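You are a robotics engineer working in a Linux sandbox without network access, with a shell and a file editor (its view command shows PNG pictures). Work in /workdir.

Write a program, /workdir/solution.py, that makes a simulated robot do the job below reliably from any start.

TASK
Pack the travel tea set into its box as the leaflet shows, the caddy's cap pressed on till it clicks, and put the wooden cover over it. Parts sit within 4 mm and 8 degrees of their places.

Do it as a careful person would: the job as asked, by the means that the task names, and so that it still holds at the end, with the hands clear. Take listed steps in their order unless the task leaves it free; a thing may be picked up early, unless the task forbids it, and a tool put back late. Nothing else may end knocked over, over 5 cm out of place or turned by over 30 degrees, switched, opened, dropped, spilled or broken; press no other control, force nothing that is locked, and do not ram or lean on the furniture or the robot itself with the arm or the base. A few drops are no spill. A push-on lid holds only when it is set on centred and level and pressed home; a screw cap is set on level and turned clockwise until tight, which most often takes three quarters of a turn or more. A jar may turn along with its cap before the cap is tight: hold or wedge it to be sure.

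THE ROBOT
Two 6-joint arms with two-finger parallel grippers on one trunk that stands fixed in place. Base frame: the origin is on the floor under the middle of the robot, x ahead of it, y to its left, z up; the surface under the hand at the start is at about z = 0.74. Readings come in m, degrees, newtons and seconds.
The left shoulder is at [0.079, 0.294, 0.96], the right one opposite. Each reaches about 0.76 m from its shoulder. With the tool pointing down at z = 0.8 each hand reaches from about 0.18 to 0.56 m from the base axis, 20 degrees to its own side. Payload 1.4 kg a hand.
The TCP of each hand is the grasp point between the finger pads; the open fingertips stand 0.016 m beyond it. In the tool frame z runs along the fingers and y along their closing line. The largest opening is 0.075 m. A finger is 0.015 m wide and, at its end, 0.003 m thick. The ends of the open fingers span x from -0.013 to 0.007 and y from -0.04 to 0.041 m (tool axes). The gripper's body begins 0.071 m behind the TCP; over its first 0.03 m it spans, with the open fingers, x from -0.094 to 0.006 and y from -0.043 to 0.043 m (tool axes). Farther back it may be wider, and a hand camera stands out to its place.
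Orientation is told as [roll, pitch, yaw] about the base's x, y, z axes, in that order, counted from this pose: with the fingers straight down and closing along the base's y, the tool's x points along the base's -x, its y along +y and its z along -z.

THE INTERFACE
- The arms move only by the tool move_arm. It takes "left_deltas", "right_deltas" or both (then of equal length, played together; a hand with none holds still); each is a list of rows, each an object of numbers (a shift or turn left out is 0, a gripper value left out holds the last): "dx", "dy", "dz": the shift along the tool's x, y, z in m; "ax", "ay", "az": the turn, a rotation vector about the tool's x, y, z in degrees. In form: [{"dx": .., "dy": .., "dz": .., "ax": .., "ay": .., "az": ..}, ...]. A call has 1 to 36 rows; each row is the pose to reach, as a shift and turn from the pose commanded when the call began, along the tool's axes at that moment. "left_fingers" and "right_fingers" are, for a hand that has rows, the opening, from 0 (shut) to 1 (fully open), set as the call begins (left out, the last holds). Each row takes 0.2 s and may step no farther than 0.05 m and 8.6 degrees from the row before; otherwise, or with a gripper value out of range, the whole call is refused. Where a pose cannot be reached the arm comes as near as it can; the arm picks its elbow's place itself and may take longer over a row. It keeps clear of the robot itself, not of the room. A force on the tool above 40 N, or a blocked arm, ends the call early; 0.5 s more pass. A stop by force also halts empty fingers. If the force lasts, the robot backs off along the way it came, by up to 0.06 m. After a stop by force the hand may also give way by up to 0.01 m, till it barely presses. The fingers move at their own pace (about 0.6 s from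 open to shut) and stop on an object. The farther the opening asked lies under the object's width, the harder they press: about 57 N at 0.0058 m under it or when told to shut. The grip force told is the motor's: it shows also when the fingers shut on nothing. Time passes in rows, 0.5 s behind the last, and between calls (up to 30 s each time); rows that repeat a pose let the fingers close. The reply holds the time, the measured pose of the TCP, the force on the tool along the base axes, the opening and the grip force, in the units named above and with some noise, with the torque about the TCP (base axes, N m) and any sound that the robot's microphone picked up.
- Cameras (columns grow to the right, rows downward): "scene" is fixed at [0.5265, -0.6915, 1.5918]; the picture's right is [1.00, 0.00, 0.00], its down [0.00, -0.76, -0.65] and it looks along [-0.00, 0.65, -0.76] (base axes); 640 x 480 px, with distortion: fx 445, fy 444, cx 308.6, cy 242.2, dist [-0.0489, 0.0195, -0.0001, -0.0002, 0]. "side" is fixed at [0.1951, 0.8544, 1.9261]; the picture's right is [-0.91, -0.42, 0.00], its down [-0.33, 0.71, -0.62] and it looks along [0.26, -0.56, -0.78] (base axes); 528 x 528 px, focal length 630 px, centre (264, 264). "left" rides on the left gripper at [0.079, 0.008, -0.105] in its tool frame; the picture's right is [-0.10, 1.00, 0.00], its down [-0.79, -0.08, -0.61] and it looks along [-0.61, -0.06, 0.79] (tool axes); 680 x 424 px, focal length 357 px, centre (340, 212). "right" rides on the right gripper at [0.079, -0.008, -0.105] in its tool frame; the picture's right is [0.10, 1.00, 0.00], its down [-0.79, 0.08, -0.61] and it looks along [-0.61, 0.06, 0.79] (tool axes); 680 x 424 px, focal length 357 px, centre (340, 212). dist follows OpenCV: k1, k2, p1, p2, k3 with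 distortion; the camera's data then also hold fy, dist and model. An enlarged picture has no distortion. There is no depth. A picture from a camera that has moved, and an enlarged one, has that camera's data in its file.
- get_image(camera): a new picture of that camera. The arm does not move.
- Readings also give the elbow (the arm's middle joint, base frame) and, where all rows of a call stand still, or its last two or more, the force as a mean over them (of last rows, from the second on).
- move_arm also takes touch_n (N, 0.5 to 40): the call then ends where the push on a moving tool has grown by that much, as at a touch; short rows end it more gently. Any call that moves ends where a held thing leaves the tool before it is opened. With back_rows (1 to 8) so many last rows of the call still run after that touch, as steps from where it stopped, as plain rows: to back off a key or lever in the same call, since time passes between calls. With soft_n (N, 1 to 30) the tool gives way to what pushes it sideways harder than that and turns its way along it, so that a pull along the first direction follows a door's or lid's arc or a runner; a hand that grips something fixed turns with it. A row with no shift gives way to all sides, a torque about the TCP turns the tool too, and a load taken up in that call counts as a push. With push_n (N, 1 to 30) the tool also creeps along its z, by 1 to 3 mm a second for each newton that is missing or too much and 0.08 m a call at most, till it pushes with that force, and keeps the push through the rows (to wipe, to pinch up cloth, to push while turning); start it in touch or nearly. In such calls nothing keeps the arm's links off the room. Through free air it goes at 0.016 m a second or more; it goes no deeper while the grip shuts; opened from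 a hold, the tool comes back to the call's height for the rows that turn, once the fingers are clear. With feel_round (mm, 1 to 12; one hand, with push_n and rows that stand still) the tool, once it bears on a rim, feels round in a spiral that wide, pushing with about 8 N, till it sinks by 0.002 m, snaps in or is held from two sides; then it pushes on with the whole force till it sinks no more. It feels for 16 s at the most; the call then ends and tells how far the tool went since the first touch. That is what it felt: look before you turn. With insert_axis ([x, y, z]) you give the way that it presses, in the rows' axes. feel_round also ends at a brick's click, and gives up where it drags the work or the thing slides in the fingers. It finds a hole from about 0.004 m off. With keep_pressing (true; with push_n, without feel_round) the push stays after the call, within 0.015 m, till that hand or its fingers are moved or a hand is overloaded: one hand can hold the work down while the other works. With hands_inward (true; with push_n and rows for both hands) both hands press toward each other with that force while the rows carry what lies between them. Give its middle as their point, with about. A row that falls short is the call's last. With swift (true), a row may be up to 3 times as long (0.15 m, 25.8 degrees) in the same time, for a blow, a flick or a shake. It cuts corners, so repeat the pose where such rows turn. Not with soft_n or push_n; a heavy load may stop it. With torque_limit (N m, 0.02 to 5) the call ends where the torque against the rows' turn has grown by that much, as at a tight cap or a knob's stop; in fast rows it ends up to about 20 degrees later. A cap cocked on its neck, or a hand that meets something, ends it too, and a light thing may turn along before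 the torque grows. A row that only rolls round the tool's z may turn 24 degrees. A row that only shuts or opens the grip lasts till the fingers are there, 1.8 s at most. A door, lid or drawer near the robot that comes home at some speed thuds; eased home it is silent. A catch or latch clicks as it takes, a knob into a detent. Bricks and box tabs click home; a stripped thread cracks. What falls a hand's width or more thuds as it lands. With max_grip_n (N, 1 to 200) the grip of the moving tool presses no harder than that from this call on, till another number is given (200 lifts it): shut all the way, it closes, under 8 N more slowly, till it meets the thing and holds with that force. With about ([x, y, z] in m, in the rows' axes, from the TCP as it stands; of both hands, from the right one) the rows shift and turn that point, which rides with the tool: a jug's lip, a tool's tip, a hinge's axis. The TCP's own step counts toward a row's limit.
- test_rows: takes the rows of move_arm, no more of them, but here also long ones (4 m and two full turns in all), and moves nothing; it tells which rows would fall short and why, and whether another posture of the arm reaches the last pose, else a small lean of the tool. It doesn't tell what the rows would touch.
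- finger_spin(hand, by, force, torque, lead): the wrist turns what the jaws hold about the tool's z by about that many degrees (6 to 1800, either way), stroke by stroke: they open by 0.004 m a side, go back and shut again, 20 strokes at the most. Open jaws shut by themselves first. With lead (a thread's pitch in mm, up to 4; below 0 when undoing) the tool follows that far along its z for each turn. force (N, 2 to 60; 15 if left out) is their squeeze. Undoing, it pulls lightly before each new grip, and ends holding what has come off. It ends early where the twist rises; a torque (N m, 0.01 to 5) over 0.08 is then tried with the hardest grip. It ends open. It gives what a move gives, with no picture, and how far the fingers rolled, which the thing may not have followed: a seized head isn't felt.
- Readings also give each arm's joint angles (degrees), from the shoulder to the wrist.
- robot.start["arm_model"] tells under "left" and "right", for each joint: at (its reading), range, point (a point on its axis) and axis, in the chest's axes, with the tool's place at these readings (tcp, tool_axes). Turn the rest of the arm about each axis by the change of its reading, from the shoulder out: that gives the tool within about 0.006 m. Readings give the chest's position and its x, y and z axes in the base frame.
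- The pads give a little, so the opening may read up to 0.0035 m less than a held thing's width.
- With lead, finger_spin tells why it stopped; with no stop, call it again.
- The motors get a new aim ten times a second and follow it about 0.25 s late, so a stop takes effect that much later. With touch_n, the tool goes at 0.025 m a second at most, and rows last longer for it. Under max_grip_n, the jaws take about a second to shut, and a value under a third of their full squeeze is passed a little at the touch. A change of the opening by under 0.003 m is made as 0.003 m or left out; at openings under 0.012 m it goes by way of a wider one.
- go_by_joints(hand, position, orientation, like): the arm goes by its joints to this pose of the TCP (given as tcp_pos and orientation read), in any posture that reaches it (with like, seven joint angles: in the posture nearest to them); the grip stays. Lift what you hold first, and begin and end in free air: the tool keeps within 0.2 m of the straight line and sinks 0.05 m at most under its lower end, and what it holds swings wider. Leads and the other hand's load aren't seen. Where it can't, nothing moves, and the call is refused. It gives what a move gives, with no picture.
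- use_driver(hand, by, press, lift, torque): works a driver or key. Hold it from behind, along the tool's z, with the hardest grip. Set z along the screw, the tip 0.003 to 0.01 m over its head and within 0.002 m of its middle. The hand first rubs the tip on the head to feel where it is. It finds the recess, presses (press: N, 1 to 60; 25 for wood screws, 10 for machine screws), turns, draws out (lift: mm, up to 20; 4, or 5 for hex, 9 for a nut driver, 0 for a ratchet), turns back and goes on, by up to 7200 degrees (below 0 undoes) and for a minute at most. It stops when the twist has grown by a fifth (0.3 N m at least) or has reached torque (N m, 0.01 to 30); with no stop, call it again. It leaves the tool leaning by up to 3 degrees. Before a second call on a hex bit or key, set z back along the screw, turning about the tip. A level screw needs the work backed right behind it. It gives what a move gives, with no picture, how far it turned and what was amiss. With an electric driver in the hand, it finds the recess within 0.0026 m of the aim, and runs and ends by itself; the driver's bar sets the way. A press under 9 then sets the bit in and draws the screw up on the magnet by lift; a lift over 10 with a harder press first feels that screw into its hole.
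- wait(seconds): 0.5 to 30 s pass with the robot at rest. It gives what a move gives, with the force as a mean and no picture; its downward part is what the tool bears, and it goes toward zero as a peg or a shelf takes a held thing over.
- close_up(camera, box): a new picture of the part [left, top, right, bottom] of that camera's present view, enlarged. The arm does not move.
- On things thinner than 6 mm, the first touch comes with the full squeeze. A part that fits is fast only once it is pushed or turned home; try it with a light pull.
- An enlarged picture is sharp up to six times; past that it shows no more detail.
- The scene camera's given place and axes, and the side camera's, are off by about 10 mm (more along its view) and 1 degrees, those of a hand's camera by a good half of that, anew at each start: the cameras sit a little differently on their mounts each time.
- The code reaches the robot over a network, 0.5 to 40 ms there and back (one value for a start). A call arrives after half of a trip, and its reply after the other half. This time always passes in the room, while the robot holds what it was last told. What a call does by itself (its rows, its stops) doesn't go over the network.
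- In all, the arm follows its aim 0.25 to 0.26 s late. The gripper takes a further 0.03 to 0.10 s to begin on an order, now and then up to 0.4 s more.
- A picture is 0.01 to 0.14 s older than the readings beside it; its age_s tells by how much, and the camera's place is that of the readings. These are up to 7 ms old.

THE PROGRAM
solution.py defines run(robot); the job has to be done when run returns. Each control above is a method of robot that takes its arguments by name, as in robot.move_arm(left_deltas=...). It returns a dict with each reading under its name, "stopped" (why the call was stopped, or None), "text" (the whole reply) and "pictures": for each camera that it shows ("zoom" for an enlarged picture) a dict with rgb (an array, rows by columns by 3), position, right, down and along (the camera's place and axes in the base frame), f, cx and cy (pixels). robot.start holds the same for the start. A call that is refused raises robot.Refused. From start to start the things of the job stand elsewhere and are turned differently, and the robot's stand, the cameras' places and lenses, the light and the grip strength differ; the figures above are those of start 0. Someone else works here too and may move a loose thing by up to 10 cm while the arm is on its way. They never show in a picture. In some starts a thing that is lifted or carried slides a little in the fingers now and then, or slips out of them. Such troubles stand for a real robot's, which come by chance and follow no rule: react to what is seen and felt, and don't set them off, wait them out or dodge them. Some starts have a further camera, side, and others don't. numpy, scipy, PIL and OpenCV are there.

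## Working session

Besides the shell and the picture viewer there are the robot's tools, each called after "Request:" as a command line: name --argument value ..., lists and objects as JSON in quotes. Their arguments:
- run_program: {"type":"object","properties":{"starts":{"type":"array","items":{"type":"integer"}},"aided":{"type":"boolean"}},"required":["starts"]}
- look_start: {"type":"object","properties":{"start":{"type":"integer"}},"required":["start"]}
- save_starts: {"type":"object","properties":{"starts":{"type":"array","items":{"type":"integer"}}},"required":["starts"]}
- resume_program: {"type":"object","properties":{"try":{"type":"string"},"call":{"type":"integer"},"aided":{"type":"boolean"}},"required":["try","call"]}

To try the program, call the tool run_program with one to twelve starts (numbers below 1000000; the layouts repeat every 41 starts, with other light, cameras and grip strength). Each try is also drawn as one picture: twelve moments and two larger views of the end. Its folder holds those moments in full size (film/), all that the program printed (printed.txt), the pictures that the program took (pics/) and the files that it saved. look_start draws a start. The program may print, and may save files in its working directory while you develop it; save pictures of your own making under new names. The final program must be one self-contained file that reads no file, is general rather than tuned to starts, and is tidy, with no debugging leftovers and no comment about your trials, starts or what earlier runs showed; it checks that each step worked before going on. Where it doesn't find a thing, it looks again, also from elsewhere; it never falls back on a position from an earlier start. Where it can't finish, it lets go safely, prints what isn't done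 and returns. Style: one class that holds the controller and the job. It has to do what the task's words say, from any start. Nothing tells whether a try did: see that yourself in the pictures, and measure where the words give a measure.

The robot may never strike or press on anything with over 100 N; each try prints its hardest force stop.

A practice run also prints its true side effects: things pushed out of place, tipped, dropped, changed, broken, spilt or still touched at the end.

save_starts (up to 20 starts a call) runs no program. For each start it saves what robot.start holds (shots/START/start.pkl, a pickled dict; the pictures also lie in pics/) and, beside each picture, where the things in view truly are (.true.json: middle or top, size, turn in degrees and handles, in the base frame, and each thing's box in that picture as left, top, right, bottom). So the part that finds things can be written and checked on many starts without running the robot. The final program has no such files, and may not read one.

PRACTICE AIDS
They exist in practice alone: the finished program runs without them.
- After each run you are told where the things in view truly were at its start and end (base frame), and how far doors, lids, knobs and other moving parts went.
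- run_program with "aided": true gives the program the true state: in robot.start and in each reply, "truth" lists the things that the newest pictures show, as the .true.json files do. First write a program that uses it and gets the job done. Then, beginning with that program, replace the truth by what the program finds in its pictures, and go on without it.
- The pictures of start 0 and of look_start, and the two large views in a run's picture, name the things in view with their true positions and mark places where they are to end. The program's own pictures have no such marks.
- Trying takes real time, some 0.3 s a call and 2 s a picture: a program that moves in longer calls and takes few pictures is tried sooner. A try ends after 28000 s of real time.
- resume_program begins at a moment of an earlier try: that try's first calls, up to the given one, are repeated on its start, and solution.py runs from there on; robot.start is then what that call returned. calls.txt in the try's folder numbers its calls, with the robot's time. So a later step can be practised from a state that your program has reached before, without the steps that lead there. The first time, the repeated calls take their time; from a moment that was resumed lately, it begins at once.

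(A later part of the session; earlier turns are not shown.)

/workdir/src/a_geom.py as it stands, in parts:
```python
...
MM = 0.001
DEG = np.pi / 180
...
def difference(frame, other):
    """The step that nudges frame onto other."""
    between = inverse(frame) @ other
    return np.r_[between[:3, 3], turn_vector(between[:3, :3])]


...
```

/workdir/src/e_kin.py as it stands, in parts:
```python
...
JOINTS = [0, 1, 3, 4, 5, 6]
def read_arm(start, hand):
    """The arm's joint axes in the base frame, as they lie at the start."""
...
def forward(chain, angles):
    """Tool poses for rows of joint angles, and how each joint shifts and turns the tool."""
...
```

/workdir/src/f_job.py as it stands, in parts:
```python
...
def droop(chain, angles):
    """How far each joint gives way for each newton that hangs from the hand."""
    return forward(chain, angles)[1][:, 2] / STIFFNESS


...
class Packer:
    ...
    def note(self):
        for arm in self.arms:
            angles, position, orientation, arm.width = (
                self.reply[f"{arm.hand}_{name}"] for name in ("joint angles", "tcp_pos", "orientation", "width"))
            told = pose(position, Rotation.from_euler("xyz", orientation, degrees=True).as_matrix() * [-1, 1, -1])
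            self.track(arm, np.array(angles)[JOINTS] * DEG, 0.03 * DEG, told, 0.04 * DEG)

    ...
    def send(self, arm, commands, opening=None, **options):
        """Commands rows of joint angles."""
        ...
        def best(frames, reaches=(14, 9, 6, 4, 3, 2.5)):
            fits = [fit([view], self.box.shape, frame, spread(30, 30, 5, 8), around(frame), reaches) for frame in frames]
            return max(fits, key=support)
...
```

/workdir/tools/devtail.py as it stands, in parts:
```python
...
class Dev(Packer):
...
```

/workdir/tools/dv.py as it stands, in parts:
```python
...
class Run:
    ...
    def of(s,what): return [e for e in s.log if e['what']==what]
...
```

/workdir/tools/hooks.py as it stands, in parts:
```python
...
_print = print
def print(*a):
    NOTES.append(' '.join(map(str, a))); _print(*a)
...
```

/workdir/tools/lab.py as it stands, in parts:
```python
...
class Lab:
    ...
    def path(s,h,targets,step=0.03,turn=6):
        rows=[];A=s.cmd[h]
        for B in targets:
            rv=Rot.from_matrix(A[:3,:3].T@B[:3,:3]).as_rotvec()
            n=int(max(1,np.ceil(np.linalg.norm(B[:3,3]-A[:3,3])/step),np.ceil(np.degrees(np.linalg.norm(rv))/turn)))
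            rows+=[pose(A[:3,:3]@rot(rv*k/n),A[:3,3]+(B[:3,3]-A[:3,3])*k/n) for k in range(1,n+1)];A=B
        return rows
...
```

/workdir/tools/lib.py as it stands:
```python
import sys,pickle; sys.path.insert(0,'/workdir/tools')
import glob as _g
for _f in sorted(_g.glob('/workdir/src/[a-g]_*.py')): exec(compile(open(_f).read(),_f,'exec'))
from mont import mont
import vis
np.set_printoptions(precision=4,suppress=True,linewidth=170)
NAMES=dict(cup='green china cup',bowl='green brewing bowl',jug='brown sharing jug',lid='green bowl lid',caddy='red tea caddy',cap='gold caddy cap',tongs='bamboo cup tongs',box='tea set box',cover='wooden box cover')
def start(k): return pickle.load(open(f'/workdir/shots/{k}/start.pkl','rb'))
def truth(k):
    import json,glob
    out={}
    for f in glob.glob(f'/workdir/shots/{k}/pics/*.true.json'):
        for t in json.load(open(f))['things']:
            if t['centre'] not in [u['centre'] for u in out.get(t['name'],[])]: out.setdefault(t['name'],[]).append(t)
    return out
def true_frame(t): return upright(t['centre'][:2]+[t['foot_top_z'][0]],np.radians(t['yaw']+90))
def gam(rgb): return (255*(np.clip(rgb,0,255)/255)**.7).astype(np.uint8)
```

```bash
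cd /workdir; cat src/e_kin.py src/a_geom.py
```

```text
# -------------------------------------------------------------- kinematics

JOINTS = [0, 1, 3, 4, 5, 6]


def read_arm(start, hand):
    """The arm's joint axes in the base frame, as they lie at the start."""
    model = start["arm_model"][hand]
    chest = pose(start["chest position"], Rotation.from_matrix(np.transpose(start["chest axes"])).as_matrix())
    tool = pose(model["tcp"], Rotation.from_matrix(np.transpose(model["tool_axes"])).as_matrix())
    return Record(zero=np.array(model["at"])[JOINTS] * DEG, limits=np.array(model["range"])[JOINTS] * DEG,
                  points=carry(chest, np.array(model["point"])[JOINTS]),
                  axes=unit(np.array(model["axis"])[JOINTS]) @ chest[:3, :3].T, tool=chest @ tool)


def forward(chain, angles):
    """Tool poses for rows of joint angles, and how each joint shifts and turns the tool."""
    angles = np.atleast_2d(angles)
    frames, points, axes = np.tile(np.eye(4), (len(angles), 1, 1)), [], []
    for point, axis, angle in zip(chain.points, chain.axes, (angles - chain.zero).T):
        points.append(frames[:, :3, :3] @ point + frames[:, :3, 3])
        axes.append(frames[:, :3, :3] @ axis)
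        joint = np.tile(np.eye(4), (len(angles), 1, 1))
        joint[:, :3, :3] = turn(angle[:, None] * axis)
        joint[:, :3, 3] = point - joint[:, :3, :3] @ point
        frames = frames @ joint
    frames = frames @ chain.tool
    points, axes = np.array(points), np.array(axes)
    return frames, np.concatenate([np.cross(axes, frames[:, :3, 3] - points), axes], 2).transpose(1, 2, 0)


def true_tools(chain, angles, errors):
    """Tool poses of an arm with six joint offsets and a displaced flange."""
    return forward(chain, np.add(angles, errors[:6]))[0] @ nudged(np.eye(4), errors[6:])


def pose_errors(goals, frames):
    turns = turn_vector(goals[:, :3, :3] @ frames[:, :3, :3].transpose(0, 2, 1))
    return np.c_[goals[:, :3, 3] - frames[:, :3, 3], turns]


def backward(chain, goals, limits, seed):
    """Joint angles that come nearest to each goal, and the distance that is left."""
    goals, weights = np.array(goals), np.array([1, 1, 1, 0.3, 0.3, 0.3])
    angles = np.tile(seed, (len(goals), 1))
    for _ in range(40):
        frames, effects = forward(chain, angles)
        errors, effects = pose_errors(goals, frames) * weights, effects * weights[:, None]
        left = np.linalg.norm(errors, axis=1)
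        if left.max() < 1e-6:
            break
        damping = (1e-5 + 0.05 * left ** 2)[:, None, None] * np.eye(6)
        across = effects.transpose(0, 2, 1)
        steps = np.linalg.solve(across @ effects + damping, across @ errors[..., None])[..., 0]
        steps /= np.maximum(1, np.abs(steps).max(1, keepdims=True) / 0.4)
        angles = np.clip(angles + steps, *limits.T)
    return angles, left


def glide(start, goals, pace):
    """Poses along straight lines through the goals, slowing down toward the last."""
    path = []
    for number, goal in enumerate(goals, 1):
        shift, swing = goal[:3, 3] - start[:3, 3], yaw_of(goal @ inverse(start))
        rest = turn_vector(start[:3, :3].T @ turn(-swing * UP) @ goal[:3, :3])
        length = max(np.linalg.norm(shift), np.hypot(swing, np.linalg.norm(rest)) * 0.3, 1e-6)
        marks, step = [length], 0.002 if number == len(goals) else pace / 2
        while marks[-1] > step:
            marks.append(marks[-1] - step)
            step = min(2 * step, pace, max(marks[-1] / 2, pace / 4))
        path += [pose(start[:3, 3] + share * shift, turn(share * swing * UP) @ start[:3, :3] @ turn(share * rest))
                 for share in np.array(marks[::-1]) / length]
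        start = goal


"""Packs the travel tea set into its box and puts the cover over it.

The hand cameras do the measuring: edge models of the fingers, the box and the
parts are fitted to their pictures.  Views of the box calibrate the arms; each
part is then picked and set down under the eye of the hand that carries it.
Poses are 4 x 4 matrices in the base frame, in metres.
"""
from types import SimpleNamespace as Record

import cv2
import numpy as np
from scipy.optimize import least_squares
from scipy.spatial.transform import Rotation

MM = 0.001
DEG = np.pi / 180
UP = np.array([0.0, 0.0, 1.0])


# ---------------------------------------------------------------- geometry

def turn(vector):
    return Rotation.from_rotvec(vector).as_matrix()


def turn_vector(matrix):
    return Rotation.from_matrix(matrix).as_rotvec()


def pose(position=(0, 0, 0), rotation=np.eye(3)):
    result = np.eye(4)
    result[:3, :3], result[:3, 3] = rotation, position
    return result


def upright(position, yaw=0.0):
    return pose(position, turn(yaw * UP))


def inverse(frame):
    return pose(-frame[:3, 3] @ frame[:3, :3], frame[:3, :3].T)


def carry(frame, points):
    return np.asarray(points) @ frame[:3, :3].T + frame[:3, 3]


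def shifted(frames, shift):
    result = np.array(frames)
    result[..., :3, 3] += shift
    return result


def nudged(frame, step):
    """The frame after a shift and a turn along its own axes."""
    return frame @ pose(step[:3], turn(step[3:]))


def difference(frame, other):
    """The step that nudges frame onto other."""
    between = inverse(frame) @ other
    return np.r_[between[:3, 3], turn_vector(between[:3, :3])]


def yaw_of(frame):
    return np.arctan2(frame[1, 0] - frame[0, 1], frame[0, 0] + frame[1, 1])


def levelled(frame, height):
    return upright((*frame[:2, 3], height), yaw_of(frame))


def lean_of(frame):
    return np.arccos(np.clip(frame[2, 2], -1, 1))


def unit(vectors):
    return vectors / np.maximum(np.linalg.norm(vectors, axis=-1, keepdims=True), 1e-12)


def spread(shift, height, lean, yaw):
    """Standard deviations of a pose, from millimetres and degrees."""
    return np.array([shift * MM, shift * MM, height * MM, lean * DEG, lean * DEG, yaw * DEG])


def tool_pose(position, tilt, heading, roll=0.0):
    """Fingers tilted from straight down toward the heading, then rolled."""
    facing = turn(heading * UP) @ turn([0, -tilt, 0]) @ np.diag([-1.0, 1.0, -1.0])
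    return pose(position, facing @ turn(roll * UP))
```

```bash
cd /workdir; cat tools/dv.py tools/hooks.py tools/devtail.py; ls runs | tail -30; ls runs/025_start9
```

```text
from lib import *
import glob,os
from PIL import Image
class Run:
    def __init__(s,name):
        s.dir=f'/workdir/runs/{name}' if os.path.isdir(f'/workdir/runs/{name}') else sorted(glob.glob(f'/workdir/runs/{name}*'))[-1]; d=pickle.load(open(s.dir+'/dev.pkl','rb')); s.log=d['log']; s.arms={a['hand']:Record(**a) for a in d['arms']}; s.start=d['start']
        s.views={e['n']:e for e in s.log if e['what']=='view'}
        s.files=dict(zip([e['n'] for e in s.log if e['what']=='call' and e['name'] in('get_image','close_up')][::-1],sorted([f for f in glob.glob(s.dir+'/pics/*.png') if '/000_' not in f and '_scene' not in f],key=lambda f:int(os.path.basename(f).split('_')[0]))[::-1]))
    def of(s,what): return [e for e in s.log if e['what']==what]
    def rgb(s,n): return np.array(Image.open(s.files[n]).convert('RGB'))
    def view(s,n):
        e=s.views[n]; v=make_view(dict(rgb=s.rgb(n),f=e['focal'],cx=e['centre'][0]+.5,cy=e['centre'][1]+.5),e['camera']); hide_hand(v,e['tool'],e['width']); return v
    def fits(s,n): return [e for e in s.log if e['what']=='fit' and e['n']==n and e['kind']]
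    def overlay(s,n,scale=1,which=None):
        v=s.view(n); im=cv2.resize(gam(s.rgb(n)),None,fx=scale,fy=scale,interpolation=cv2.INTER_CUBIC); best=[]
        for e in sorted(s.fits(n),key=lambda e:-e['match']['quality']*e['match']['count']):
            m=e['match']
            if m['count'] and not any(b['kind']==e['kind'] and np.linalg.norm(b['match']['frame'][:3,3]-m['frame'][:3,3])<(0.2 if e['kind'] in('box','cover') else 0.006 if e['kind']=='cup' else 0.02) for b in best) and (which is None or e['kind'] in which): best.append(e)
        for k,e in enumerate(best[:12]):
            m=e['match']; dots(im,v,SHAPES[e['kind']],m['frame'],[(SHAPES[a],b) for a,b in e['others'] if a],scale,COL[k%6])
            cv2.putText(im,f"{e['kind']} q{m['quality']:.2f} s{m['seen']:.2f} n{m['count']}",(4,28+14*k),0,0.45,COL[k%6],1,cv2.LINE_AA)
        return im
    def show(s,ns,cols=3,scale=0.8,zoom=1,which=None,crop=None): mont([s.overlay(n,zoom,which) for n in ns],'/workdir/view/m.png',cols,scale,[str(n) for n in ns],crop)
COL=[(255,0,0),(0,255,255),(255,0,255),(255,255,0),(0,255,0),(80,120,255)]
def dots(im,v,model,frame,others=(),scale=1,col=(255,0,0)):
    P,_,_=facing_edges(v,model,frame,others); px=project(v,carry(frame,P)); vis.draw(im,px[in_sight(v,px)],col,scale,im); return im
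U=np.repeat([MM,DEG],3)
if __name__=='__main__':
    R=Run(sys.argv[1]); ns=[int(a) for a in sys.argv[2:]] or list(R.views); R.show(ns,*( (1,1,2) if len(ns)==1 else (2,1) if len(ns)<=4 else (3,0.8) if len(ns)<=12 else (4,0.62)))
NOTES = []
def note(self, *a): NOTES.append(f'[{self.robot.n}] ' + ' '.join(map(str, a)))
Dev.say = note
_print = print
def print(*a):
    NOTES.append(' '.join(map(str, a))); _print(*a)
def _calibrate(self):
    Packer.calibrate(self)
    out = []
    for arm in self.arms:
        own = [s for s in self.sightings if s.arm is arm]
        e = pose_errors(self.box.frame @ np.array([s.tool for s in own]), true_tools(arm.chain, [s.angles for s in own], arm.errors))
        out.append(f"{arm.hand} {len(own)} rms {np.sqrt((e[:, :3] ** 2).sum(1).mean()) / MM:.1f}")
    self.say('calibrated', *out, self.versus('box', self.box.frame))
Dev.calibrate = _calibrate
def _pick(self, arm, thing, hold):
    n = self.robot.n
    Packer.pick(self, arm, thing, hold)
    self.say('picked', thing.kind, arm.hand, f"tilt {np.degrees(np.arccos(-arm.tool[2, 2])):.0f} w {arm.width / MM:.1f} calls {self.robot.n - n}", (difference(inverse(hold), arm.grip) / np.repeat([MM, DEG], 3)).round(1))
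Dev.pick = _pick
def _deliver(self, arm, base, eye):
    n = self.robot.n
    try: Packer.deliver(self, arm, base, eye)
    finally: self.say('placed calls', self.robot.n - n)
Dev.deliver = _deliver
def _sight(self, arm, base, eye, spot):
    g = arm.grip
    r = Packer.sight(self, arm, base, eye, spot); u = np.repeat([MM, DEG], 3)
    self.say('  miss', (r[1] / u).round(1), 'grip', (difference(g, arm.grip) / u).round(1), 'sag', (arm.sag / DEG).round(1))
    return r
Dev.sight = _sight
def _seated(self, view, thing):
    v = Packer.seated(self, view, thing)
    seat = thing.base.frame @ SEATS[thing.kind, thing.base.kind].frame
    self.say('seated', thing.kind, v, (difference(seat, thing.frame) / np.repeat([MM, DEG], 3)).round(1))
    return v
Dev.seated = _seated
def _recover(self):
    _print(f'  (at call {self.robot.n})'); Packer.recover(self)
Dev.recover = _recover
def verdict(truth):
    by = lambda k: sorted([t for t in truth if t['name'] == NAMES[k]], key=lambda t: t['centre'][2])
    b = by('box')[0]; B = upright(b['centre'][:2] + [0.74], np.radians(b['yaw'] + 90)); out = []; ok = True
    want = dict(bowl=[(40, 78, 37)], lid=[(40, 78, 70)], jug=[(40, -2, 43)], cup=[(-43, 82, 28 + 10 * k) for k in range(4)], caddy=[(40, -83, 42)], cap=[(40, -83, 71)], tongs=[(-46, -36, 34)], cover=[(0, 0, 72.5)])
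    for k, ws in want.items():
        if len(by(k)) < len(ws): out.append(k + ' unseen'); ok = False
        for t, w in zip(by(k), ws):
            d = carry(inverse(B), t['centre']) / MM - w; yaw = (t['yaw'] - b['yaw'] + 180) % 360 - 180 if k in KEYED else 0
            bad = np.hypot(*d[:2]) > 4 or abs(d[2]) > 1.6 or t['tilt'] > 5 or abs(yaw) > 6; ok &= not bad
            if bad or np.hypot(*d[:2]) > 3.2 or abs(yaw) > 3: out.append(f"{k} {d.round(1)} tilt {t['tilt']} yaw {yaw}")
    return ('OK ' if ok else 'FAIL ') + '; '.join(out)
def _run(self):
    try: Packer.run(self)
    finally:
        if self.robot.truth:
            self.robot.r.get_image; t = self.robot.r.get_image(camera='scene').get('truth'); print('VERDICT', verdict(t))
        open('notes.txt', 'w').write('\n'.join(NOTES) + '\n')
Dev.run = _run


# ======== development wrapper ========
import pickle, time
np.set_printoptions(precision=2, suppress=True, linewidth=200)
LOG = []; STATES = {}; RESUME = None
class Spy:
    def __init__(s, r): s.r = r; s.start = r.start; s.Refused = r.Refused; s.n = 0; s.truth = r.start.get('truth'); s.t = 0; s.seen_text = set()
    def __getattr__(s, name):
        f = getattr(s.r, name)
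        def call(**kw):
            out = f(**kw); s.n += 1; s.t = out.get('t', s.t)
            if out.get('truth'): s.truth = out['truth']
            extra = [l for l in out['text'].split('\n') if l and not l.startswith(('t:', 'left_', 'right_', 'chest', 'picture', 'Picture', 'left joints allow', 'right joints allow'))]
            if name == 'move_arm' and (extra or out['stopped']): print(f'   [{s.n}] !!', out['stopped'], extra)
            LOG.append(dict(what='call', n=s.n, name=name, kw={k: v for k, v in kw.items() if 'deltas' not in k}, out={k: v for k, v in out.items() if k not in ('pictures',)}))
            return out
        return call
_fit = fit
def fit(views, model, frame, sigma, others=(), reaches=(9, 6, 4, 3, 2.5), expected=None):
    m = _fit(views, model, frame, sigma, others, reaches, expected)
    kind = {id(v): k for k, v in SHAPES.items()}
    LOG.append(dict(what='fit', n=getattr(views[0], 'n', 0), kind=kind.get(id(model)), start=frame, sigma=sigma, others=[(kind.get(id(a)), b) for a, b in others], reaches=reaches, expected=expected, match=m))
    return m
class Dev(Packer):
    def say(self, *a): print(f'[{self.robot.n}]', *a)
    def advance(self):
        idx = lambda t: None if t is None else self.things.index(t)
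        STATES[self.robot.n] = pickle.dumps(dict(things=[(t.kind, t.frame, t.home, idx(t.base)) for t in self.things], arms=[{k: v for k, v in vars(a).items() if k != 'load'} for a in self.arms], spots=self.spots, pictures={h: {k: v for k, v in p.items()} for h, p in self.robot.start['pictures'].items() if h in ('left', 'right')} if not STATES else None, arm_model=self.robot.start['arm_model']))
        self.say('step', self.next_step()[0])
        super().advance()
    def look(self, arm, zoom=None, times=3):
        v = super().look(arm, zoom, times); v.n = self.robot.n
        LOG.append(dict(what='view', n=v.n, hand=arm.hand, zoom=zoom is not None, camera=v.camera, focal=v.focal, centre=v.centre, tool=arm.tool, width=arm.width, angles=arm.angles, command=arm.command,
                        things=[(t.kind, t.frame) for t in self.things], box=self.box.frame, truth=self.robot.truth, grip=arm.grip, load=arm.load and arm.load.kind))
        return v
    def drive(self, arm, path, *a, **k):
        before = arm.angles - arm.slack; sag = arm.sag
        try: return super().drive(arm, path, *a, **k)
        finally:
            goal = true_tools(arm.chain, path[-1], arm.errors)[0]
            LOG.append(dict(what='drive', n=self.robot.n, hand=arm.hand, before=before, path=np.array(path), after=arm.angles - arm.slack, lag=arm.command - arm.angles, sag=sag, miss=arm.tool[:3, 3] - goal[:3, 3]))
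    def true(self, kind, near=None):
        ts = [t for t in (self.robot.truth or []) if t['name'] == NAMES[kind]]
        if near is not None: ts.sort(key=lambda t: np.linalg.norm(np.array(t['centre']) - near[:3, 3]))
        return ts[0] if ts else None
    def versus(self, kind, frame):
        t = self.true(kind, frame)
        if not t: return ''
        return f"true-belief {(np.r_[t['centre'][:2], t['foot_top_z'][0]] - frame[:3, 3]) / MM} tilt {t['tilt']} yaw {t['yaw'] + 90 - yaw_of(frame) / DEG:.1f}"
NAMES = dict(cup='green china cup', bowl='green brewing bowl', jug='brown sharing jug', lid='green bowl lid', caddy='red tea caddy', cap='gold caddy cap', tongs='bamboo cup tongs', box='tea set box', cover='wooden box cover')
#HOOKS
def run(robot):
    t0 = time.time(); spy = Spy(robot)
    if RESUME:
        old = pickle.load(open(f'/workdir/runs/{RESUME[0]}/dev.pkl', 'rb')); st = pickle.loads(old['states'][RESUME[1]])
        spy.start = {**old['start'], **robot.start, 'pictures': pickle.loads(old['states'][min(old['states'])])['pictures']}; spy.n = RESUME[1]
    p = Dev(spy)
    if RESUME:
        p.things = [Thing(k, f) for k, f, _, _ in st['things']]; p.box = p.things[0]; p.spots = st['spots']
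        for t, (_, _, h, b) in zip(p.things, st['things']): t.home, t.base = h, None if b is None else p.things[b]
        for a, d in zip(p.arms, st['arms']): vars(a).update(d)
        p.calibrate = lambda: None
    try: p.run()
    finally:
        print('real', round(time.time() - t0), 'cpu', round(time.process_time()), 'sim', p.robot.t, 'calls', p.robot.n)
        for e in LOG:
            if e['what'] == 'fit': e['match'] = vars(e['match'])
        pickle.dump(dict(log=LOG, states=STATES, arms=[{k: v for k, v in vars(a).items() if k not in ('load', 'chain', 'home')} for a in p.arms], start={k: v for k, v in spy.start.items() if k != 'pictures'}), open('dev.pkl', 'wb'))
012_start2
013_start0
014_start0
015_start0
016_start0
017_start0
018_start0
019_start0
020_start0
021_start0
022_start1
022_start15
022_start3
022_start4
022_start6
022_start7
023_start6
024_start6
025_start0
025_start1
025_start10
025_start11
025_start12
025_start13
025_start14
025_start2
025_start5
025_start6
025_start8
025_start9
calls.txt
dev.pkl
film
film.png
notes.txt
pics
printed.txt
solution.py
```

```bash
cd /workdir; grep -h -i -E "blocked|out of reach|short by|left the tool|force" runs/02*/calls.txt | cut -c1-200 | head -20; head -c 1500 runs/025_start9/calls.txt; tail -30 runs/025_start9/notes.txt | cut -c1-260
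```

```text
1 4.6 s move_arm
2 8.4 s move_arm
3 13.4 s move_arm
4 13.5 s get_image
5 17.3 s move_arm
6 17.3 s get_image
7 20.5 s move_arm
8 20.6 s get_image
9 24.0 s move_arm
10 24.0 s get_image
11 27.8 s move_arm
12 27.9 s get_image
13 30.8 s move_arm
14 30.9 s get_image
15 36.2 s move_arm
16 36.3 s get_image
17 42.4 s move_arm
18 46.8 s move_arm
19 46.8 s get_image
20 55.4 s move_arm
21 55.5 s get_image
22 59.0 s move_arm
23 59.1 s get_image
24 62.6 s move_arm
25 62.6 s get_image
26 66.3 s move_arm
27 66.3 s get_image
28 69.2 s move_arm
29 69.2 s get_image
30 74.7 s move_arm
31 74.7 s get_image
32 80.1 s move_arm
33 85.1 s move_arm
34 85.2 s get_image
35 91.7 s move_arm
36 94.9 s move_arm
37 94.9 s get_image
38 104.0 s close_up
39 104.3 s close_up
40 104.7 s close_up
41 105.1 s close_up
42 108.6 s move_arm
43 111.8 s move_arm
44 111.8 s get_image
45 114.5 s close_up
46 114.8 s close_up
47 115.1 s close_up
48 115.4 s close_up
49 115.6 s close_up
50 115.9 s close_up
51 120.6 s move_arm
52 124.5 s move_arm
53 124.5 s get_image
54 127.2 s move_arm
55 127.2 s get_image
56 130.1 s move_arm
57 131.6 s move_arm
58 133.6 s move_arm
59 133.6 s get_image
60 141.1 s move_arm
61 141.1 s get_image
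62 144.5 s move_arm
63 144.6 s get_image
64 148.8 s move_arm
65 148.9 s get_image
66 151.4 s move_arm
67 153.2 s move_arm
68 153.2 s get_image
69 154.7 s move_arm
70 156.9 s move_arm
71 156.9 s get_image
72 165.4 s move_arm
73 169.0 s move_arm
74 169.0 s get_image
75 172.5 s move_arm
76 172.6 s get_image
7[268] step cover
[271] seated tongs True [-0.4  0.8  0.   0.2  0.1  0.8]
[271] seated cap True [ 1.4  0.1 -0.4 -0.   0.6 23.8]
[271] seated jug True [-0.4  2.6  0.1  1.2  0.2  0.1]
[271] seated lid None [ -0.6  -0.7  -0.2  -0.8  -0.6 -84.3]
[273] seated lid True [ -0.1  -0.8   0.1  -0.5   1.  -84.1]
[273] seated cup True [ -0.    0.    0.4   2.5   0.4 -12. ]
Trying again, as the cover isn't where it was.
[281] step cover
[287] seated tongs True [-0.5  0.7  0.1  0.1  0.1  0.8]
[287] seated cap True [ 0.7 -0.1  0.2 -0.   0.6 23.5]
[287] seated jug True [-0.3  2.7  0.1  1.   0.1 -0.2]
[287] seated lid None [ -0.1  -0.8   0.1  -0.5   1.  -84.1]
[289] seated lid True [ -0.   -0.6   0.   -0.5   1.1 -84. ]
[289] seated cup True [ -0.    0.1   0.3   2.3   0.3 -11.9]
   [299] !! stopped in row 6 (left hand): the arm was blocked; the commanded pose is now the measured one ['stops so far: 1', 'stopped in row 6 (left hand): the arm was blocked; the commanded pose is now the measured one']
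Trying again, as the left arm stopped: stopped in row 6 (left hand): the arm was blocked; the commanded pose is now the measured one.
   [300] !! stopped in row 9 (left hand): the arm was blocked; the commanded pose is now the measured one ['stops so far: 2', 'stopped in row 9 (left hand): the arm was blocked; the commanded pose is now the measured one']
Trying again, as the left arm stopped: stopped in row 9 (left hand): the arm was blocked; the commanded pose is now the measured one.
   [301] !! stopped in row 9 (left hand): the arm was blocked; the commanded pose is now the measured one ['stops so far: 3', 'stopped in row 9 (left hand): the arm was blocked; the commanded pose is now the measured one']
Trying again, as the left arm stopped: stopped in row 9 (left hand): the arm was blocked; the commanded pose is now the measured one.
   [302] !! stopped in row 9 (left hand): the arm was blocked; the commanded pose is now the measured one ['stops so far: 4', 'stopped in row 9 (left hand): the arm was blocked; the commanded pose is now the measured one']
Stopped, as the left arm stopped: stopped in row 9 (left hand): the arm was blocked; the commanded pose is now the measured one. Not done: the cover and all that follows it.
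   [303] !! stopped in row 9 (left hand): the arm was blocked; the commanded pose is now the measured one ['stops so far: 5', 'stopped in row 9 (left hand): the arm was blocked; the commanded pose is now the measured one']
While clearing the hands: the left arm stopped: stopped in row 9 (left hand): the arm was blocked; the commanded pose is now the measured one.
   [304] !! None ['stops so far: 5']
   [305] !! None ['stops so far: 5']
While clearing the hands: the left arm fell short.
   [306] !! None ['stops so far: 5']
VERDICT FAIL cover [-111.   485.    89.5] tilt 56 yaw -63.0
```

```bash
cd /workdir/tools; cat > t9.py <<'E'
from dv import *
np.set_printoptions(precision=1,suppress=True,linewidth=220)
R=Run('025_start9')
for e in R.of('call'):
    if 296<=e['n']<=306:
        o=e['out']; print(e['n'],e['name'],e['kw'],np.array(o['left_joint angles']),np.array(o['left_tcp_pos'])*1000,o['left_orientation'],o['left_force'],o['left_ft_torque'],o['left_width'])
print([e['out']['text'] for e in R.of('call') if e['n']==299][0])
for e in R.of('drive'):
    if 296<=e['n']<=306: print(e['n'],len(e['path']),e['before']/DEG,e['path'][-1]/DEG,e['after']/DEG,'lag',e['lag']/DEG,'sag',e['sag']/DEG)
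R=Run('025_start5')
for e in R.of('call'):
    if 279<=e['n']<=286:
        o=e['out']; print(e['n'],e['name'],e['kw'],np.array(o['right_joint angles']),np.array(o['right_tcp_pos'])*1000,o['right_orientation'],o['right_force'],o['right_ft_torque'],o['right_width'])
print([e['out']['text'] for e in R.of('call') if e['n']==283][0])
for e in R.of('drive'):
    if 279<=e['n']<=286: print(e['n'],len(e['path']),e['before']/DEG,e['path'][-1]/DEG,e['after']/DEG,'lag',e['lag']/DEG,'sag',e['sag']/DEG)
E
python t9.py
```

```text
Traceback (most recent call last):
  File "/workdir/tools/t9.py", line 6, in <module>
    o=e['out']; print(e['n'],e['name'],e['kw'],np.array(o['left_joint angles']),np.array(o['left_tcp_pos'])*1000,o['left_orientation'],o['left_force'],o['left_ft_torque'],o['left_width'])
                                                        ~^^^^^^^^^^^^^^^^^^^^^
KeyError: 'left_joint angles'
```

```bash
cd /workdir/tools; sed -i "s/if 296<=e\['n'\]<=306:\$/if 296<=e['n']<=306 and e['name']=='move_arm':/; s/if 279<=e\['n'\]<=286:\$/if 279<=e['n']<=286 and e['name']=='move_arm':/" t9.py; python t9.py
```

```text
297 move_arm {} [ 26.7  66.4   0.   56.4  -6.2  89.4 104.8] [683.3 -62.5 886.3] [-62.6, 13.5, 69.5] [-7.3, 4.2, 0.7] [-0.02, -0.05, 0.01] 0.029
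298 move_arm {'left_fingers': 0.0} [ 26.8  66.4   0.   55.9  -4.7  89.4 104.8] [681.7 -63.1 883.7] [-61.5, 13.4, 69.8] [-8.3, 4.1, 1.3] [0.04, 0.02, -0.03] 0.0115
299 move_arm {} [ 26.7  66.6   0.   55.7  -4.9  89.5 104.8] [683.3 -62.8 884.9] [-61.8, 13.3, 69.8] [0.9, -0.6, -0.1] [0.24, 0.15, 0.09] 0.0115
300 move_arm {} [ 26.6  63.2   0.   55.    0.9  89.6 104.6] [679.5 -59.6 908.8] [-60.0, 12.9, 70.3] [1.2, -0.8, -1.0] [-0.1, -0.02, -0.02] 0.0115
301 move_arm {} [ 26.6  59.    0.   54.6   4.5  89.8 104.8] [677.4 -56.9 949.5] [-61.1, 13.1, 70.3] [0.6, 0.0, -0.4] [-0.09, -0.06, 0.0] 0.0115
302 move_arm {} [ 26.5  55.5   0.   53.5   8.3  90.  104.9] [673.8 -54.3 986.4] [-61.9, 13.2, 70.4] [1.2, -0.9, -1.6] [-0.06, -0.03, 0.01] 0.0115
303 move_arm {} [ 26.5  53.1   0.   49.9  13.4  90.2 104.9] [ 671.1  -51.5 1024.9] [-62.8, 13.2, 70.4] [1.0, -0.7, -0.7] [-0.07, -0.05, 0.0] 0.0115
304 move_arm {} [-29.5   0.4   0.  110.5  50.8  85.1  -9.2] [330.1 444.6 950.3] [-1.9, -18.7, 19.9] [0.1, 0.4, -2.0] [-0.15, -0.01, -0.08] 0.0115
305 move_arm {} [-30.    0.1   0.  113.7  45.2  82.6  -8.7] [339.8 444.2 940.8] [-4.0, -21.9, 20.7] [0.1, 0.0, 2.9] [-0.11, 0.25, 0.01] 0.0115
306 move_arm {} [-30.    0.1   0.  113.7  45.1  82.6  -8.6] [340.  444.2 940.8] [-4.0, -21.9, 20.8] [0.7, 0.2, 3.2] [-0.07, 0.3, 0.01] 0.0115
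t: 623.3
left_tcp_pos: [0.6833, -0.0628, 0.8849]
left_orientation: [-61.8, 13.3, 69.8]
left_force: [0.9, -0.6, -0.1]
left_ft_torque: [0.24, 0.15, 0.09]
left_width: 0.0115
left_grip_force: 59.3
left_joint angles: [26.7, 66.6, 0.0, 55.7, -4.9, 89.5, 104.8]
left_elbow: [0.294, 0.182, 1.065]
right_tcp_pos: [0.2782, -0.1939, 0.9639]
right_orientation: [2.2, -21.8, 45.2]
right_force: [0.3, 0.7, 0.7]
right_ft_torque: [0.02, 0.0, 0.02]
right_width: 0.0
right_grip_force: 45.2
right_joint angles: [22.6, -15.7, 0.0, 121.7, 54.5, 79.7, -21.2]
right_elbow: [0.0132, -0.3201, 1.2142]
left joints allow a turn about the tool's z of: [220.0, -10.0]
chest position: [0.0001, 0.0001, 0.9599]
chest axes: [[1.0, 0.0, 0.0], [0.0, 1.0, 0.0], [0.0, 0.0, 1.0]]
stops so far: 1
stopped in row 6 (left hand): the arm was blocked; the commanded pose is now the measured one
297 9 [ 26.5  56.7  71.4 -11.1  89.4 104.9] [ 26.7  66.4  56.4  -5.9  89.4 104.7] [ 26.5  66.4  56.4  -6.2  89.4 104.9] lag [ 0.2  1.  -0.8  0.9  0.   0.3] sag [-0.1 -0.1 -0.3  0.1 -0.   0.1]
300 7 [ 26.6  66.6  55.7  -4.9  89.5 104.9] [ 26.6  63.6  54.4  -0.7  89.5 104.9] [ 26.6  63.2  55.    0.9  89.6 104.7] lag [0. 0. 0. 0. 0. 0.] sag [-0.  -0.1 -0.3  0.2 -0.   0.1]
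301 7 [ 26.6  63.2  55.    0.9  89.6 104.7] [ 26.6  60.9  52.5   5.8  89.6 104.7] [ 26.6  59.   54.6   4.5  89.8 104.7] lag [0. 0. 0. 0. 0. 0.] sag [-0.  -0.1 -0.3  0.2 -0.   0.1]
302 7 [ 26.6  59.   54.6   4.5  89.8 104.7] [ 26.6  57.5  50.5  10.1  89.8 104.7] [ 26.6  55.5  53.5   8.3  89.9 104.8] lag [0. 0. 0. 0. 0. 0.] sag [-0.  -0.1 -0.3  0.2 -0.   0.1]
303 7 [ 26.6  55.5  53.5   8.3  89.9 104.8] [ 26.6  54.9  47.8  14.6  89.9 104.8] [ 26.6  53.1  49.9  13.4  90.2 104.8] lag [0. 0. 0. 0. 0. 0.] sag [-0.  -0.1 -0.3  0.2 -0.   0.1]
305 33 [ 26.6  53.1  49.9  13.4  90.2 104.8] [-28.7   0.4 106.3  57.   88.9  -9.5] [-29.8   0.1 113.7  45.2  82.6  -8.8] lag [ 0.2  0.1 -3.7  4.9  2.8 -0.7] sag [-0.  -0.1 -0.3  0.2 -0.   0.1]
306 20 [ 22.7 -15.7 121.7  54.5  79.7 -21.2] [-35.7   0.2 108.4  64.4  87.8  -6.4] [-35.7  -0.6 109.4  64.1  87.8  -6.1] lag [-0.4  1.2 -1.1  0.3  0.1 -0.3] sag [-0.1 -0.1  0.2 -0.3 -0.2 -0.3]
280 move_arm {} [ 25.9  21.9   0.  138.3 -37.7  86.6 108.3] [455.9 -49.9 878.4] [55.8, 17.1, -71.3] [-1.2, -0.9, 2.5] [-0.24, 0.24, 0.04] 0.0115
282 move_arm {} [ 26.   22.2   0.  138.6 -38.3  86.6 108.3] [455.6 -50.2 877.2] [55.9, 17.1, -71.3] [-2.3, -2.7, 4.2] [-0.09, -0.01, 0.04] 0.0115
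283 move_arm {'right_fingers': 0.32} [ 25.8  22.1   0.  138.6 -38.4  86.5 108.2] [456.3 -51.  878.1] [56.1, 17.1, -71.3] [0.5, 0.3, 0.0] [0.02, -0.02, -0.01] 0.0246
284 move_arm {} [ 25.3  14.8   0.  147.4 -41.5  85.9 107.5] [425.5 -67.6 890.2] [57.7, 17.1, -70.4] [2.3, 0.6, -3.5] [0.05, -0.09, -0.02] 0.0246
285 move_arm {} [ 25.3  16.1   0.  149.9 -47.   85.7 107.1] [420.4 -69.8 886.9] [59.6, 17.0, -69.5] [-0.1, 0.5, 0.8] [-0.03, 0.0, -0.04] 0.0246
286 move_arm {} [ 25.3  16.1   0.  150.  -47.   85.6 107.1] [420.2 -70.  886.6] [59.6, 17.0, -69.5] [0.3, 1.0, 1.7] [0.02, 0.02, -0.02] 0.0246
t: 575.6
left_tcp_pos: [0.3041, 0.141, 0.9742]
left_orientation: [1.8, -26.0, -57.6]
left_force: [1.7, -1.6, 1.3]
left_mean force: [1.33, -1.23, 0.59]
left_ft_torque: [0.03, -0.03, 0.05]
left_width: 0.0
left_grip_force: 37.0
left_joint angles: [31.0, -9.5, 0.0, 115.5, 49.6, 80.3, -24.1]
left_elbow: [0.0401, 0.312, 1.22]
right_tcp_pos: [0.4563, -0.051, 0.8781]
right_orientation: [56.1, 17.1, -71.3]
right_force: [0.5, 0.3, 0.0]
right_mean force: [-0.2, -0.37, 0.22]
right_ft_torque: [0.02, -0.02, -0.01]
right_width: 0.0246
right_grip_force: 0.0
right_joint angles: [25.8, 22.1, 0.0, 138.6, -38.4, 86.5, 108.2]
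right_elbow: [0.167, -0.2479, 1.205]
right hand out of reach, approached as far as the arm can: row 1 (row 1: the arm can't take that pose from this posture; short by 0.0 m and 3.0 degrees)
right joints allow a turn about the tool's z of: [0.0, -230.0]
chest position: [-0.0, -0.0, 0.9601]
chest axes: [[1.0, 0.0, 0.0], [0.0, 1.0, 0.0], [0.0, 0.0, 1.0]]
280 31 [ 29.2  13.5 139.8 -32.6  91.9 106.3] [ 25.7  22.4 138.2 -37.2  86.6 108.3] [ 26.1  21.9 138.3 -37.7  86.6 108.2] lag [ 0.2  0.2 -0.4 -3.3 -0.1  1. ] sag [ 0.1  0.1  0.1  1.4  0.1 -0.1]
285 7 [ 25.9  22.1 138.6 -38.4  86.6 108.2] [ 25.5  13.  144.6 -35.3  86.2 107.9] [ 25.4  16.1 149.9 -47.   85.7 107.2] lag [ 0.  -1.9 -1.9  7.5 -0.   0. ] sag [ 0.1  0.1  0.1  1.4  0.1 -0.1]
286 21 [ 31.1  -9.5 115.5  49.6  80.3 -24. ] [-33.2   1.1 106.7  60.1  88.  -10.2] [-33.2   1.2 106.9  60.1  88.1 -10.2] lag [-0.3  0.3 -0.5  0.3  0.2  0.3] sag [-0.1 -0.1  0.1  0.   0.  -0. ]
```

```bash
cd /workdir/tools; cat > t9b.py <<'E'
from dv import *
np.set_printoptions(precision=1,suppress=True,linewidth=220)
for d in sorted(glob.glob('/workdir/runs/02[25]_*')):
    R=Run(os.path.basename(d)); best=[]
    ch={h:read_arm(R.start,h) for h in('left','right')}
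    for e in R.of('drive'):
        a=e['after']; f=forward(ch[e['hand']],[a,a+e['lag']])[0]
        best.append((np.linalg.norm(f[1,:3,3]-f[0,:3,3])/MM,np.linalg.norm(difference(f[0],f[1])[3:])/DEG,e['n'],e['lag']/DEG,f[0,:3,3]/MM))
    best.sort(key=lambda b:-b[0])
    print(os.path.basename(d),' | '.join(f"{b[0]:.0f}mm {b[1]:.1f}d n{b[2]} {b[3]} x{b[4][0]:.0f}" for b in best[:2]))
E
python t9b.py
```

```text
022_start1 5mm 0.8d n15 [-0.3 -0.7  0.1 -0.1 -0.3 -0.6] x412 | 5mm 1.2d n13 [-0.4 -1.2  1.2 -1.1 -0.7 -0.4] x368
022_start15 45mm 6.2d n275 [ 0.1 -2.8 -0.3 -3.1 -1.4  0.5] x699 | 25mm 5.1d n279 [ 0.1 -1.5 -0.2 -3.4 -0.6  0.2] x450
022_start3 50mm 6.3d n273 [-0.  -2.5 -1.7 -2.1 -1.2  0.5] x668 | 32mm 1.1d n226 [ 0.   2.6  2.5 -4.   0.2  0. ] x498
022_start4 52mm 6.7d n287 [ 0.1 -2.7 -1.  -3.  -0.6  0.5] x711 | 24mm 5.0d n289 [-0.  -0.3 -0.5 -4.1 -0.4  0.6] x471
022_start6 18mm 2.0d n132 [-0.1 -1.2 -1.2  0.5 -0.1  0.1] x500 | 14mm 0.1d n129 [-0.   1.2  1.  -2.1 -0.   0. ] x501
022_start7 57mm 6.9d n312 [ 0.1 -2.5 -2.1 -2.4 -0.8  0.7] x740 | 33mm 6.3d n316 [ 0.6 -1.7 -0.1 -4.5  0.3  0.4] x495
025_start0 57mm 7.0d n275 [-0.1 -2.9 -0.7 -3.3 -0.1  0.7] x763 | 32mm 1.3d n233 [ 0.1  2.9  1.8 -3.4 -0.1 -0.1] x548
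025_start1 48mm 6.1d n300 [ 0.  -2.5 -1.4 -2.4 -1.2  0.7] x705 | 32mm 1.1d n235 [ 0.1  3.2  1.9 -4.1 -0.2  0.1] x510
025_start10 52mm 6.2d n294 [ 0.1 -2.7 -1.6 -2.  -0.9  0.6] x710 | 30mm 6.0d n298 [ 0.3 -1.5 -0.2 -4.4  0.   0.2] x456
025_start11 16mm 2.1d n106 [ 0.1 -1.3 -0.7  0.  -0.  -0.1] x552 | 15mm 1.6d n57 [ 0.  -1.2 -0.4  0.  -0.1  0. ] x567
025_start12 59mm 7.4d n267 [-0.1 -2.7 -1.4 -3.3 -0.4  0.7] x726 | 32mm 1.3d n227 [ 0.1  2.7  2.1 -3.5  0.  -0. ] x550
025_start13 53mm 6.4d n290 [ 0.  -2.6 -1.8 -2.  -0.9  0.6] x703 | 53mm 6.7d n321 [-0.  -2.7 -1.4 -2.7 -0.9  0.5] x702
025_start14 57mm 6.9d n273 [ 0.2 -2.6 -1.7 -2.6 -0.7  0.8] x704 | 30mm 1.0d n228 [-0.   2.7  2.2 -4.  -0.  -0. ] x498
025_start2 63mm 7.7d n277 [ 0.  -3.2 -0.6 -3.7  0.2 -0.8] x764 | 39mm 6.9d n279 [ 0.3 -0.1 -2.3 -4.4  0.7 -0.2] x519
025_start5 51mm 6.4d n274 [ 0.2 -3.  -0.7 -2.8 -1.   0.6] x702 | 33mm 6.0d n278 [ 0.4 -1.6 -0.6 -3.7  0.1  0.4] x443
025_start6 53mm 6.5d n268 [ 0.1 -2.7 -1.4 -2.5 -0.7  0.7] x674 | 24mm 4.8d n270 [ 0.1 -0.3 -0.7 -3.8 -0.1  0.7] x458
025_start8 50mm 6.4d n307 [-0.  -2.5 -1.5 -2.5 -1.3  0.7] x704 | 28mm 5.7d n311 [ 0.3 -1.5 -0.2 -4.  -0.   0.2] x450
025_start9 23mm 0.8d n236 [-0.   2.2  1.2 -2.6  0.1 -0.1] x496 | 16mm 3.2d n305 [ 0.2  0.1 -3.7  4.9  2.8 -0.7] x340
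```

```bash
cd /workdir/tools; cat > t9c.py <<'E'
from dv import *
np.set_printoptions(precision=1,suppress=True,linewidth=220)
for d in sorted(glob.glob('/workdir/runs/02[25]_*')):
    R=Run(os.path.basename(d)); best=[]
    ch={h:read_arm(R.start,h) for h in('left','right')}
    calls={e['n']:e for e in R.of('call')}
    for n,e in calls.items():
        for h in ch:
            if e['kw'].get(h+'_fingers')==0 and 0.0105<e['out'][h+'_width']<0.0125 and e['out'][h+'_tcp_pos'][0]>0.6:
                a=np.array(e['out'][h+'_joint angles'])[JOINTS]*DEG; b=np.array(calls[n+1]['out'][h+'_joint angles'])[JOINTS]*DEG
                c=3.6*droop(ch[h],a)[0]; f=forward(ch[h],[a,a+c,b])[0]
                print(os.path.basename(d),n,h,a/DEG,'lead',c/DEG,f"{np.linalg.norm(f[1,:3,3]-f[0,:3,3])/MM:.1f}mm {np.linalg.norm(difference(f[0],f[1])[3:])/DEG:.1f}d moved",(f[2,:3,3]-f[0,:3,3])/MM,calls[n+1]['out'][h+'_force'],calls[n+1]['out']['stopped'])
E
python t9c.py | cut -c1-200
```

```text
022_start15 273 right [ 4.1 58.9 63.9 12.  70.  98.3] lead [ 0.  -1.6 -1.  -3.2 -1.4  0.6] 38.2mm 5.9d moved [1.3 1.2 3. ] [-7.6, -1.3, -2.9] None
022_start3 271 left [ 16.5  60.   62.8  10.8  75.3 102. ] lead [-0.  -1.6 -1.  -3.5 -1.2  0.6] 40.6mm 6.1d moved [1.8 0.7 2.1] [2.8, 0.3, -1.9] None
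022_start4 285 right [ 15.7  66.3  56.4   5.8  82.8 103.5] lead [ 0.  -1.7 -1.1 -3.9 -0.8  0.7] 45.6mm 6.7d moved [ 1.4 -0.3  2.4] [3.6, -0.2, -3.8] None
022_start7 310 right [ 10.3  66.2  58.3  -3.5  79.3 102.1] lead [ 0.  -1.8 -1.1 -4.2 -0.8  0.7] 47.3mm 7.0d moved [3.3 0.6 5. ] [-1.0, -0.6, -1.8] None
025_start0 273 right [ 20.1  77.5  46.3 -13.4 104.4  98.6] lead [ 0.  -1.9 -1.2 -4.8 -0.   0.9] 55.7mm 8.1d moved [ 1.4 -0.7  1.7] [-5.2, -0.6, -4.4] None
025_start1 298 right [ 7.7 66.7 58.6  0.2 64.9 85.4] lead [ 0.  -1.7 -1.  -3.4 -1.3  0.8] 39.9mm 6.0d moved [0.2 2.6 2.4] [-5.9, -1.4, -1.6] None
025_start10 292 right [ 9.4 65.9 59.   3.  71.7 93.5] lead [ 0.  -1.7 -1.1 -3.6 -1.2  0.7] 41.8mm 6.2d moved [1.7 0.3 2.6] [-2.7, -1.2, -3.1] None
025_start12 265 right [ 19.4  68.8  55.5  -6.   89.3 102.9] lead [ 0.  -1.8 -1.2 -4.4 -0.4  0.8] 51.0mm 7.5d moved [1.7 0.6 5.2] [0.2, -0.4, -2.9] None
025_start13 288 right [14.1 68.2 56.8  2.1 74.2 97.9] lead [ 0.  -1.7 -1.1 -3.7 -1.1  0.7] 43.6mm 6.4d moved [1.2 0.8 3.4] [4.6, 0.2, -4.1] None
025_start13 319 right [14.1 68.6 55.8  3.  73.5 97.4] lead [ 0.  -1.7 -1.1 -3.7 -1.1  0.7] 43.3mm 6.4d moved [0.7 0.4 2. ] [1.9, 0.0, -1.9] None
025_start14 271 right [ 19.4  64.7  60.3  -4.   82.8 106.3] lead [ 0.  -1.8 -1.1 -4.3 -0.7  0.7] 48.3mm 7.1d moved [0.9 0.6 3.2] [-5.5, -2.2, -3.1] None
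025_start2 275 right [ 20.9  80.8  38.   -5.4  82.9 -81.1] lead [ 0.  -1.9 -1.2 -4.6  0.2 -0.8] 54.3mm 7.8d moved [ 1.5 -0.5  0.4] [-2.8, -0.9, -1.4] None
025_start5 272 right [11.1 63.9 59.9  2.5 69.6 94.2] lead [ 0.  -1.7 -1.1 -3.6 -1.2  0.7] 41.6mm 6.2d moved [1.4 2.4 4. ] [-7.4, -2.0, -2.6] None
025_start6 266 left [ 20.7  62.4  61.6   4.2  80.2 103. ] lead [-0.  -1.7 -1.1 -3.9 -0.9  0.7] 44.4mm 6.6d moved [ 2.6 -0.6  5.4] [-0.6, 0.6, -2.1] None
025_start8 305 right [ 7.  63.6 61.8  4.  68.7 92.8] lead [ 0.  -1.6 -1.  -3.4 -1.3  0.7] 39.9mm 6.0d moved [1.3 1.6 3.6] [-0.4, -0.1, -1.7] None
025_start9 298 left [ 26.8  66.4  55.9  -4.7  89.4 104.8] lead [-0.  -1.8 -1.2 -4.5 -0.4  0.8] 51.3mm 7.5d moved [ 1.5  1.  -0.1] [0.9, -0.6, -0.1] stopped in row 6 (left hand): the arm was blocked; t
```

```bash
cd /workdir; cat tools/build.sh; cat > tools/h_exp9.py <<'E'
RESUME = ('025_start9', 281)
def show(self, tag):
    o = self.reply
    _print(tag, self.robot.n, np.array(o['left_joint angles'])[JOINTS], np.array(o['left_tcp_pos']) * 1000, o['left_force'], 'lag', ((self.arms[0].command - self.arms[0].angles) / DEG).round(1), (o['stopped'] or '')[:20])
def _bear(self, arm, weight):
    show(self, 'before')
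    change = weight * droop(arm.chain, arm.angles)[0]
    def go(tag, c, n=2):
        try: self.send(arm, np.linspace(arm.command, arm.command + c, n + 1)[1:])
        except Trouble: pass
        show(self, tag)
    for k in range(6): go('bear', change / 6)
    go('still', 0 * change)
    up = np.linalg.lstsq(forward(arm.chain, arm.angles)[1][0], np.r_[0, 0, 0.008, 0, 0, 0], rcond=None)[0]
    for k in range(10):
        go('up', up)
        if self.reply['stopped']:
            self.reply = self.robot.wait(seconds=1.0); self.note(); show(self, 'waited')
    go('still', 0 * change, 4)
    for k in range(3): go('down', -up)
    raise SystemExit
Dev.bear = _bear
E
tools/build.sh tools/h_exp9.py
```

```text
#!/bin/bash
cd /workdir
cat src/[a-g]_*.py > solution.py
if [ "$1" != clean ]; then python - "$@" <<'P'
import sys
s=open('tools/devtail.py').read().replace('#HOOKS',open('tools/hooks.py').read()+''.join(open(f).read() for f in sys.argv[1:]))
open('solution.py','a').write(s)
P
fi
python -m py_compile solution.py && wc -l solution.py
1662 solution.py
```

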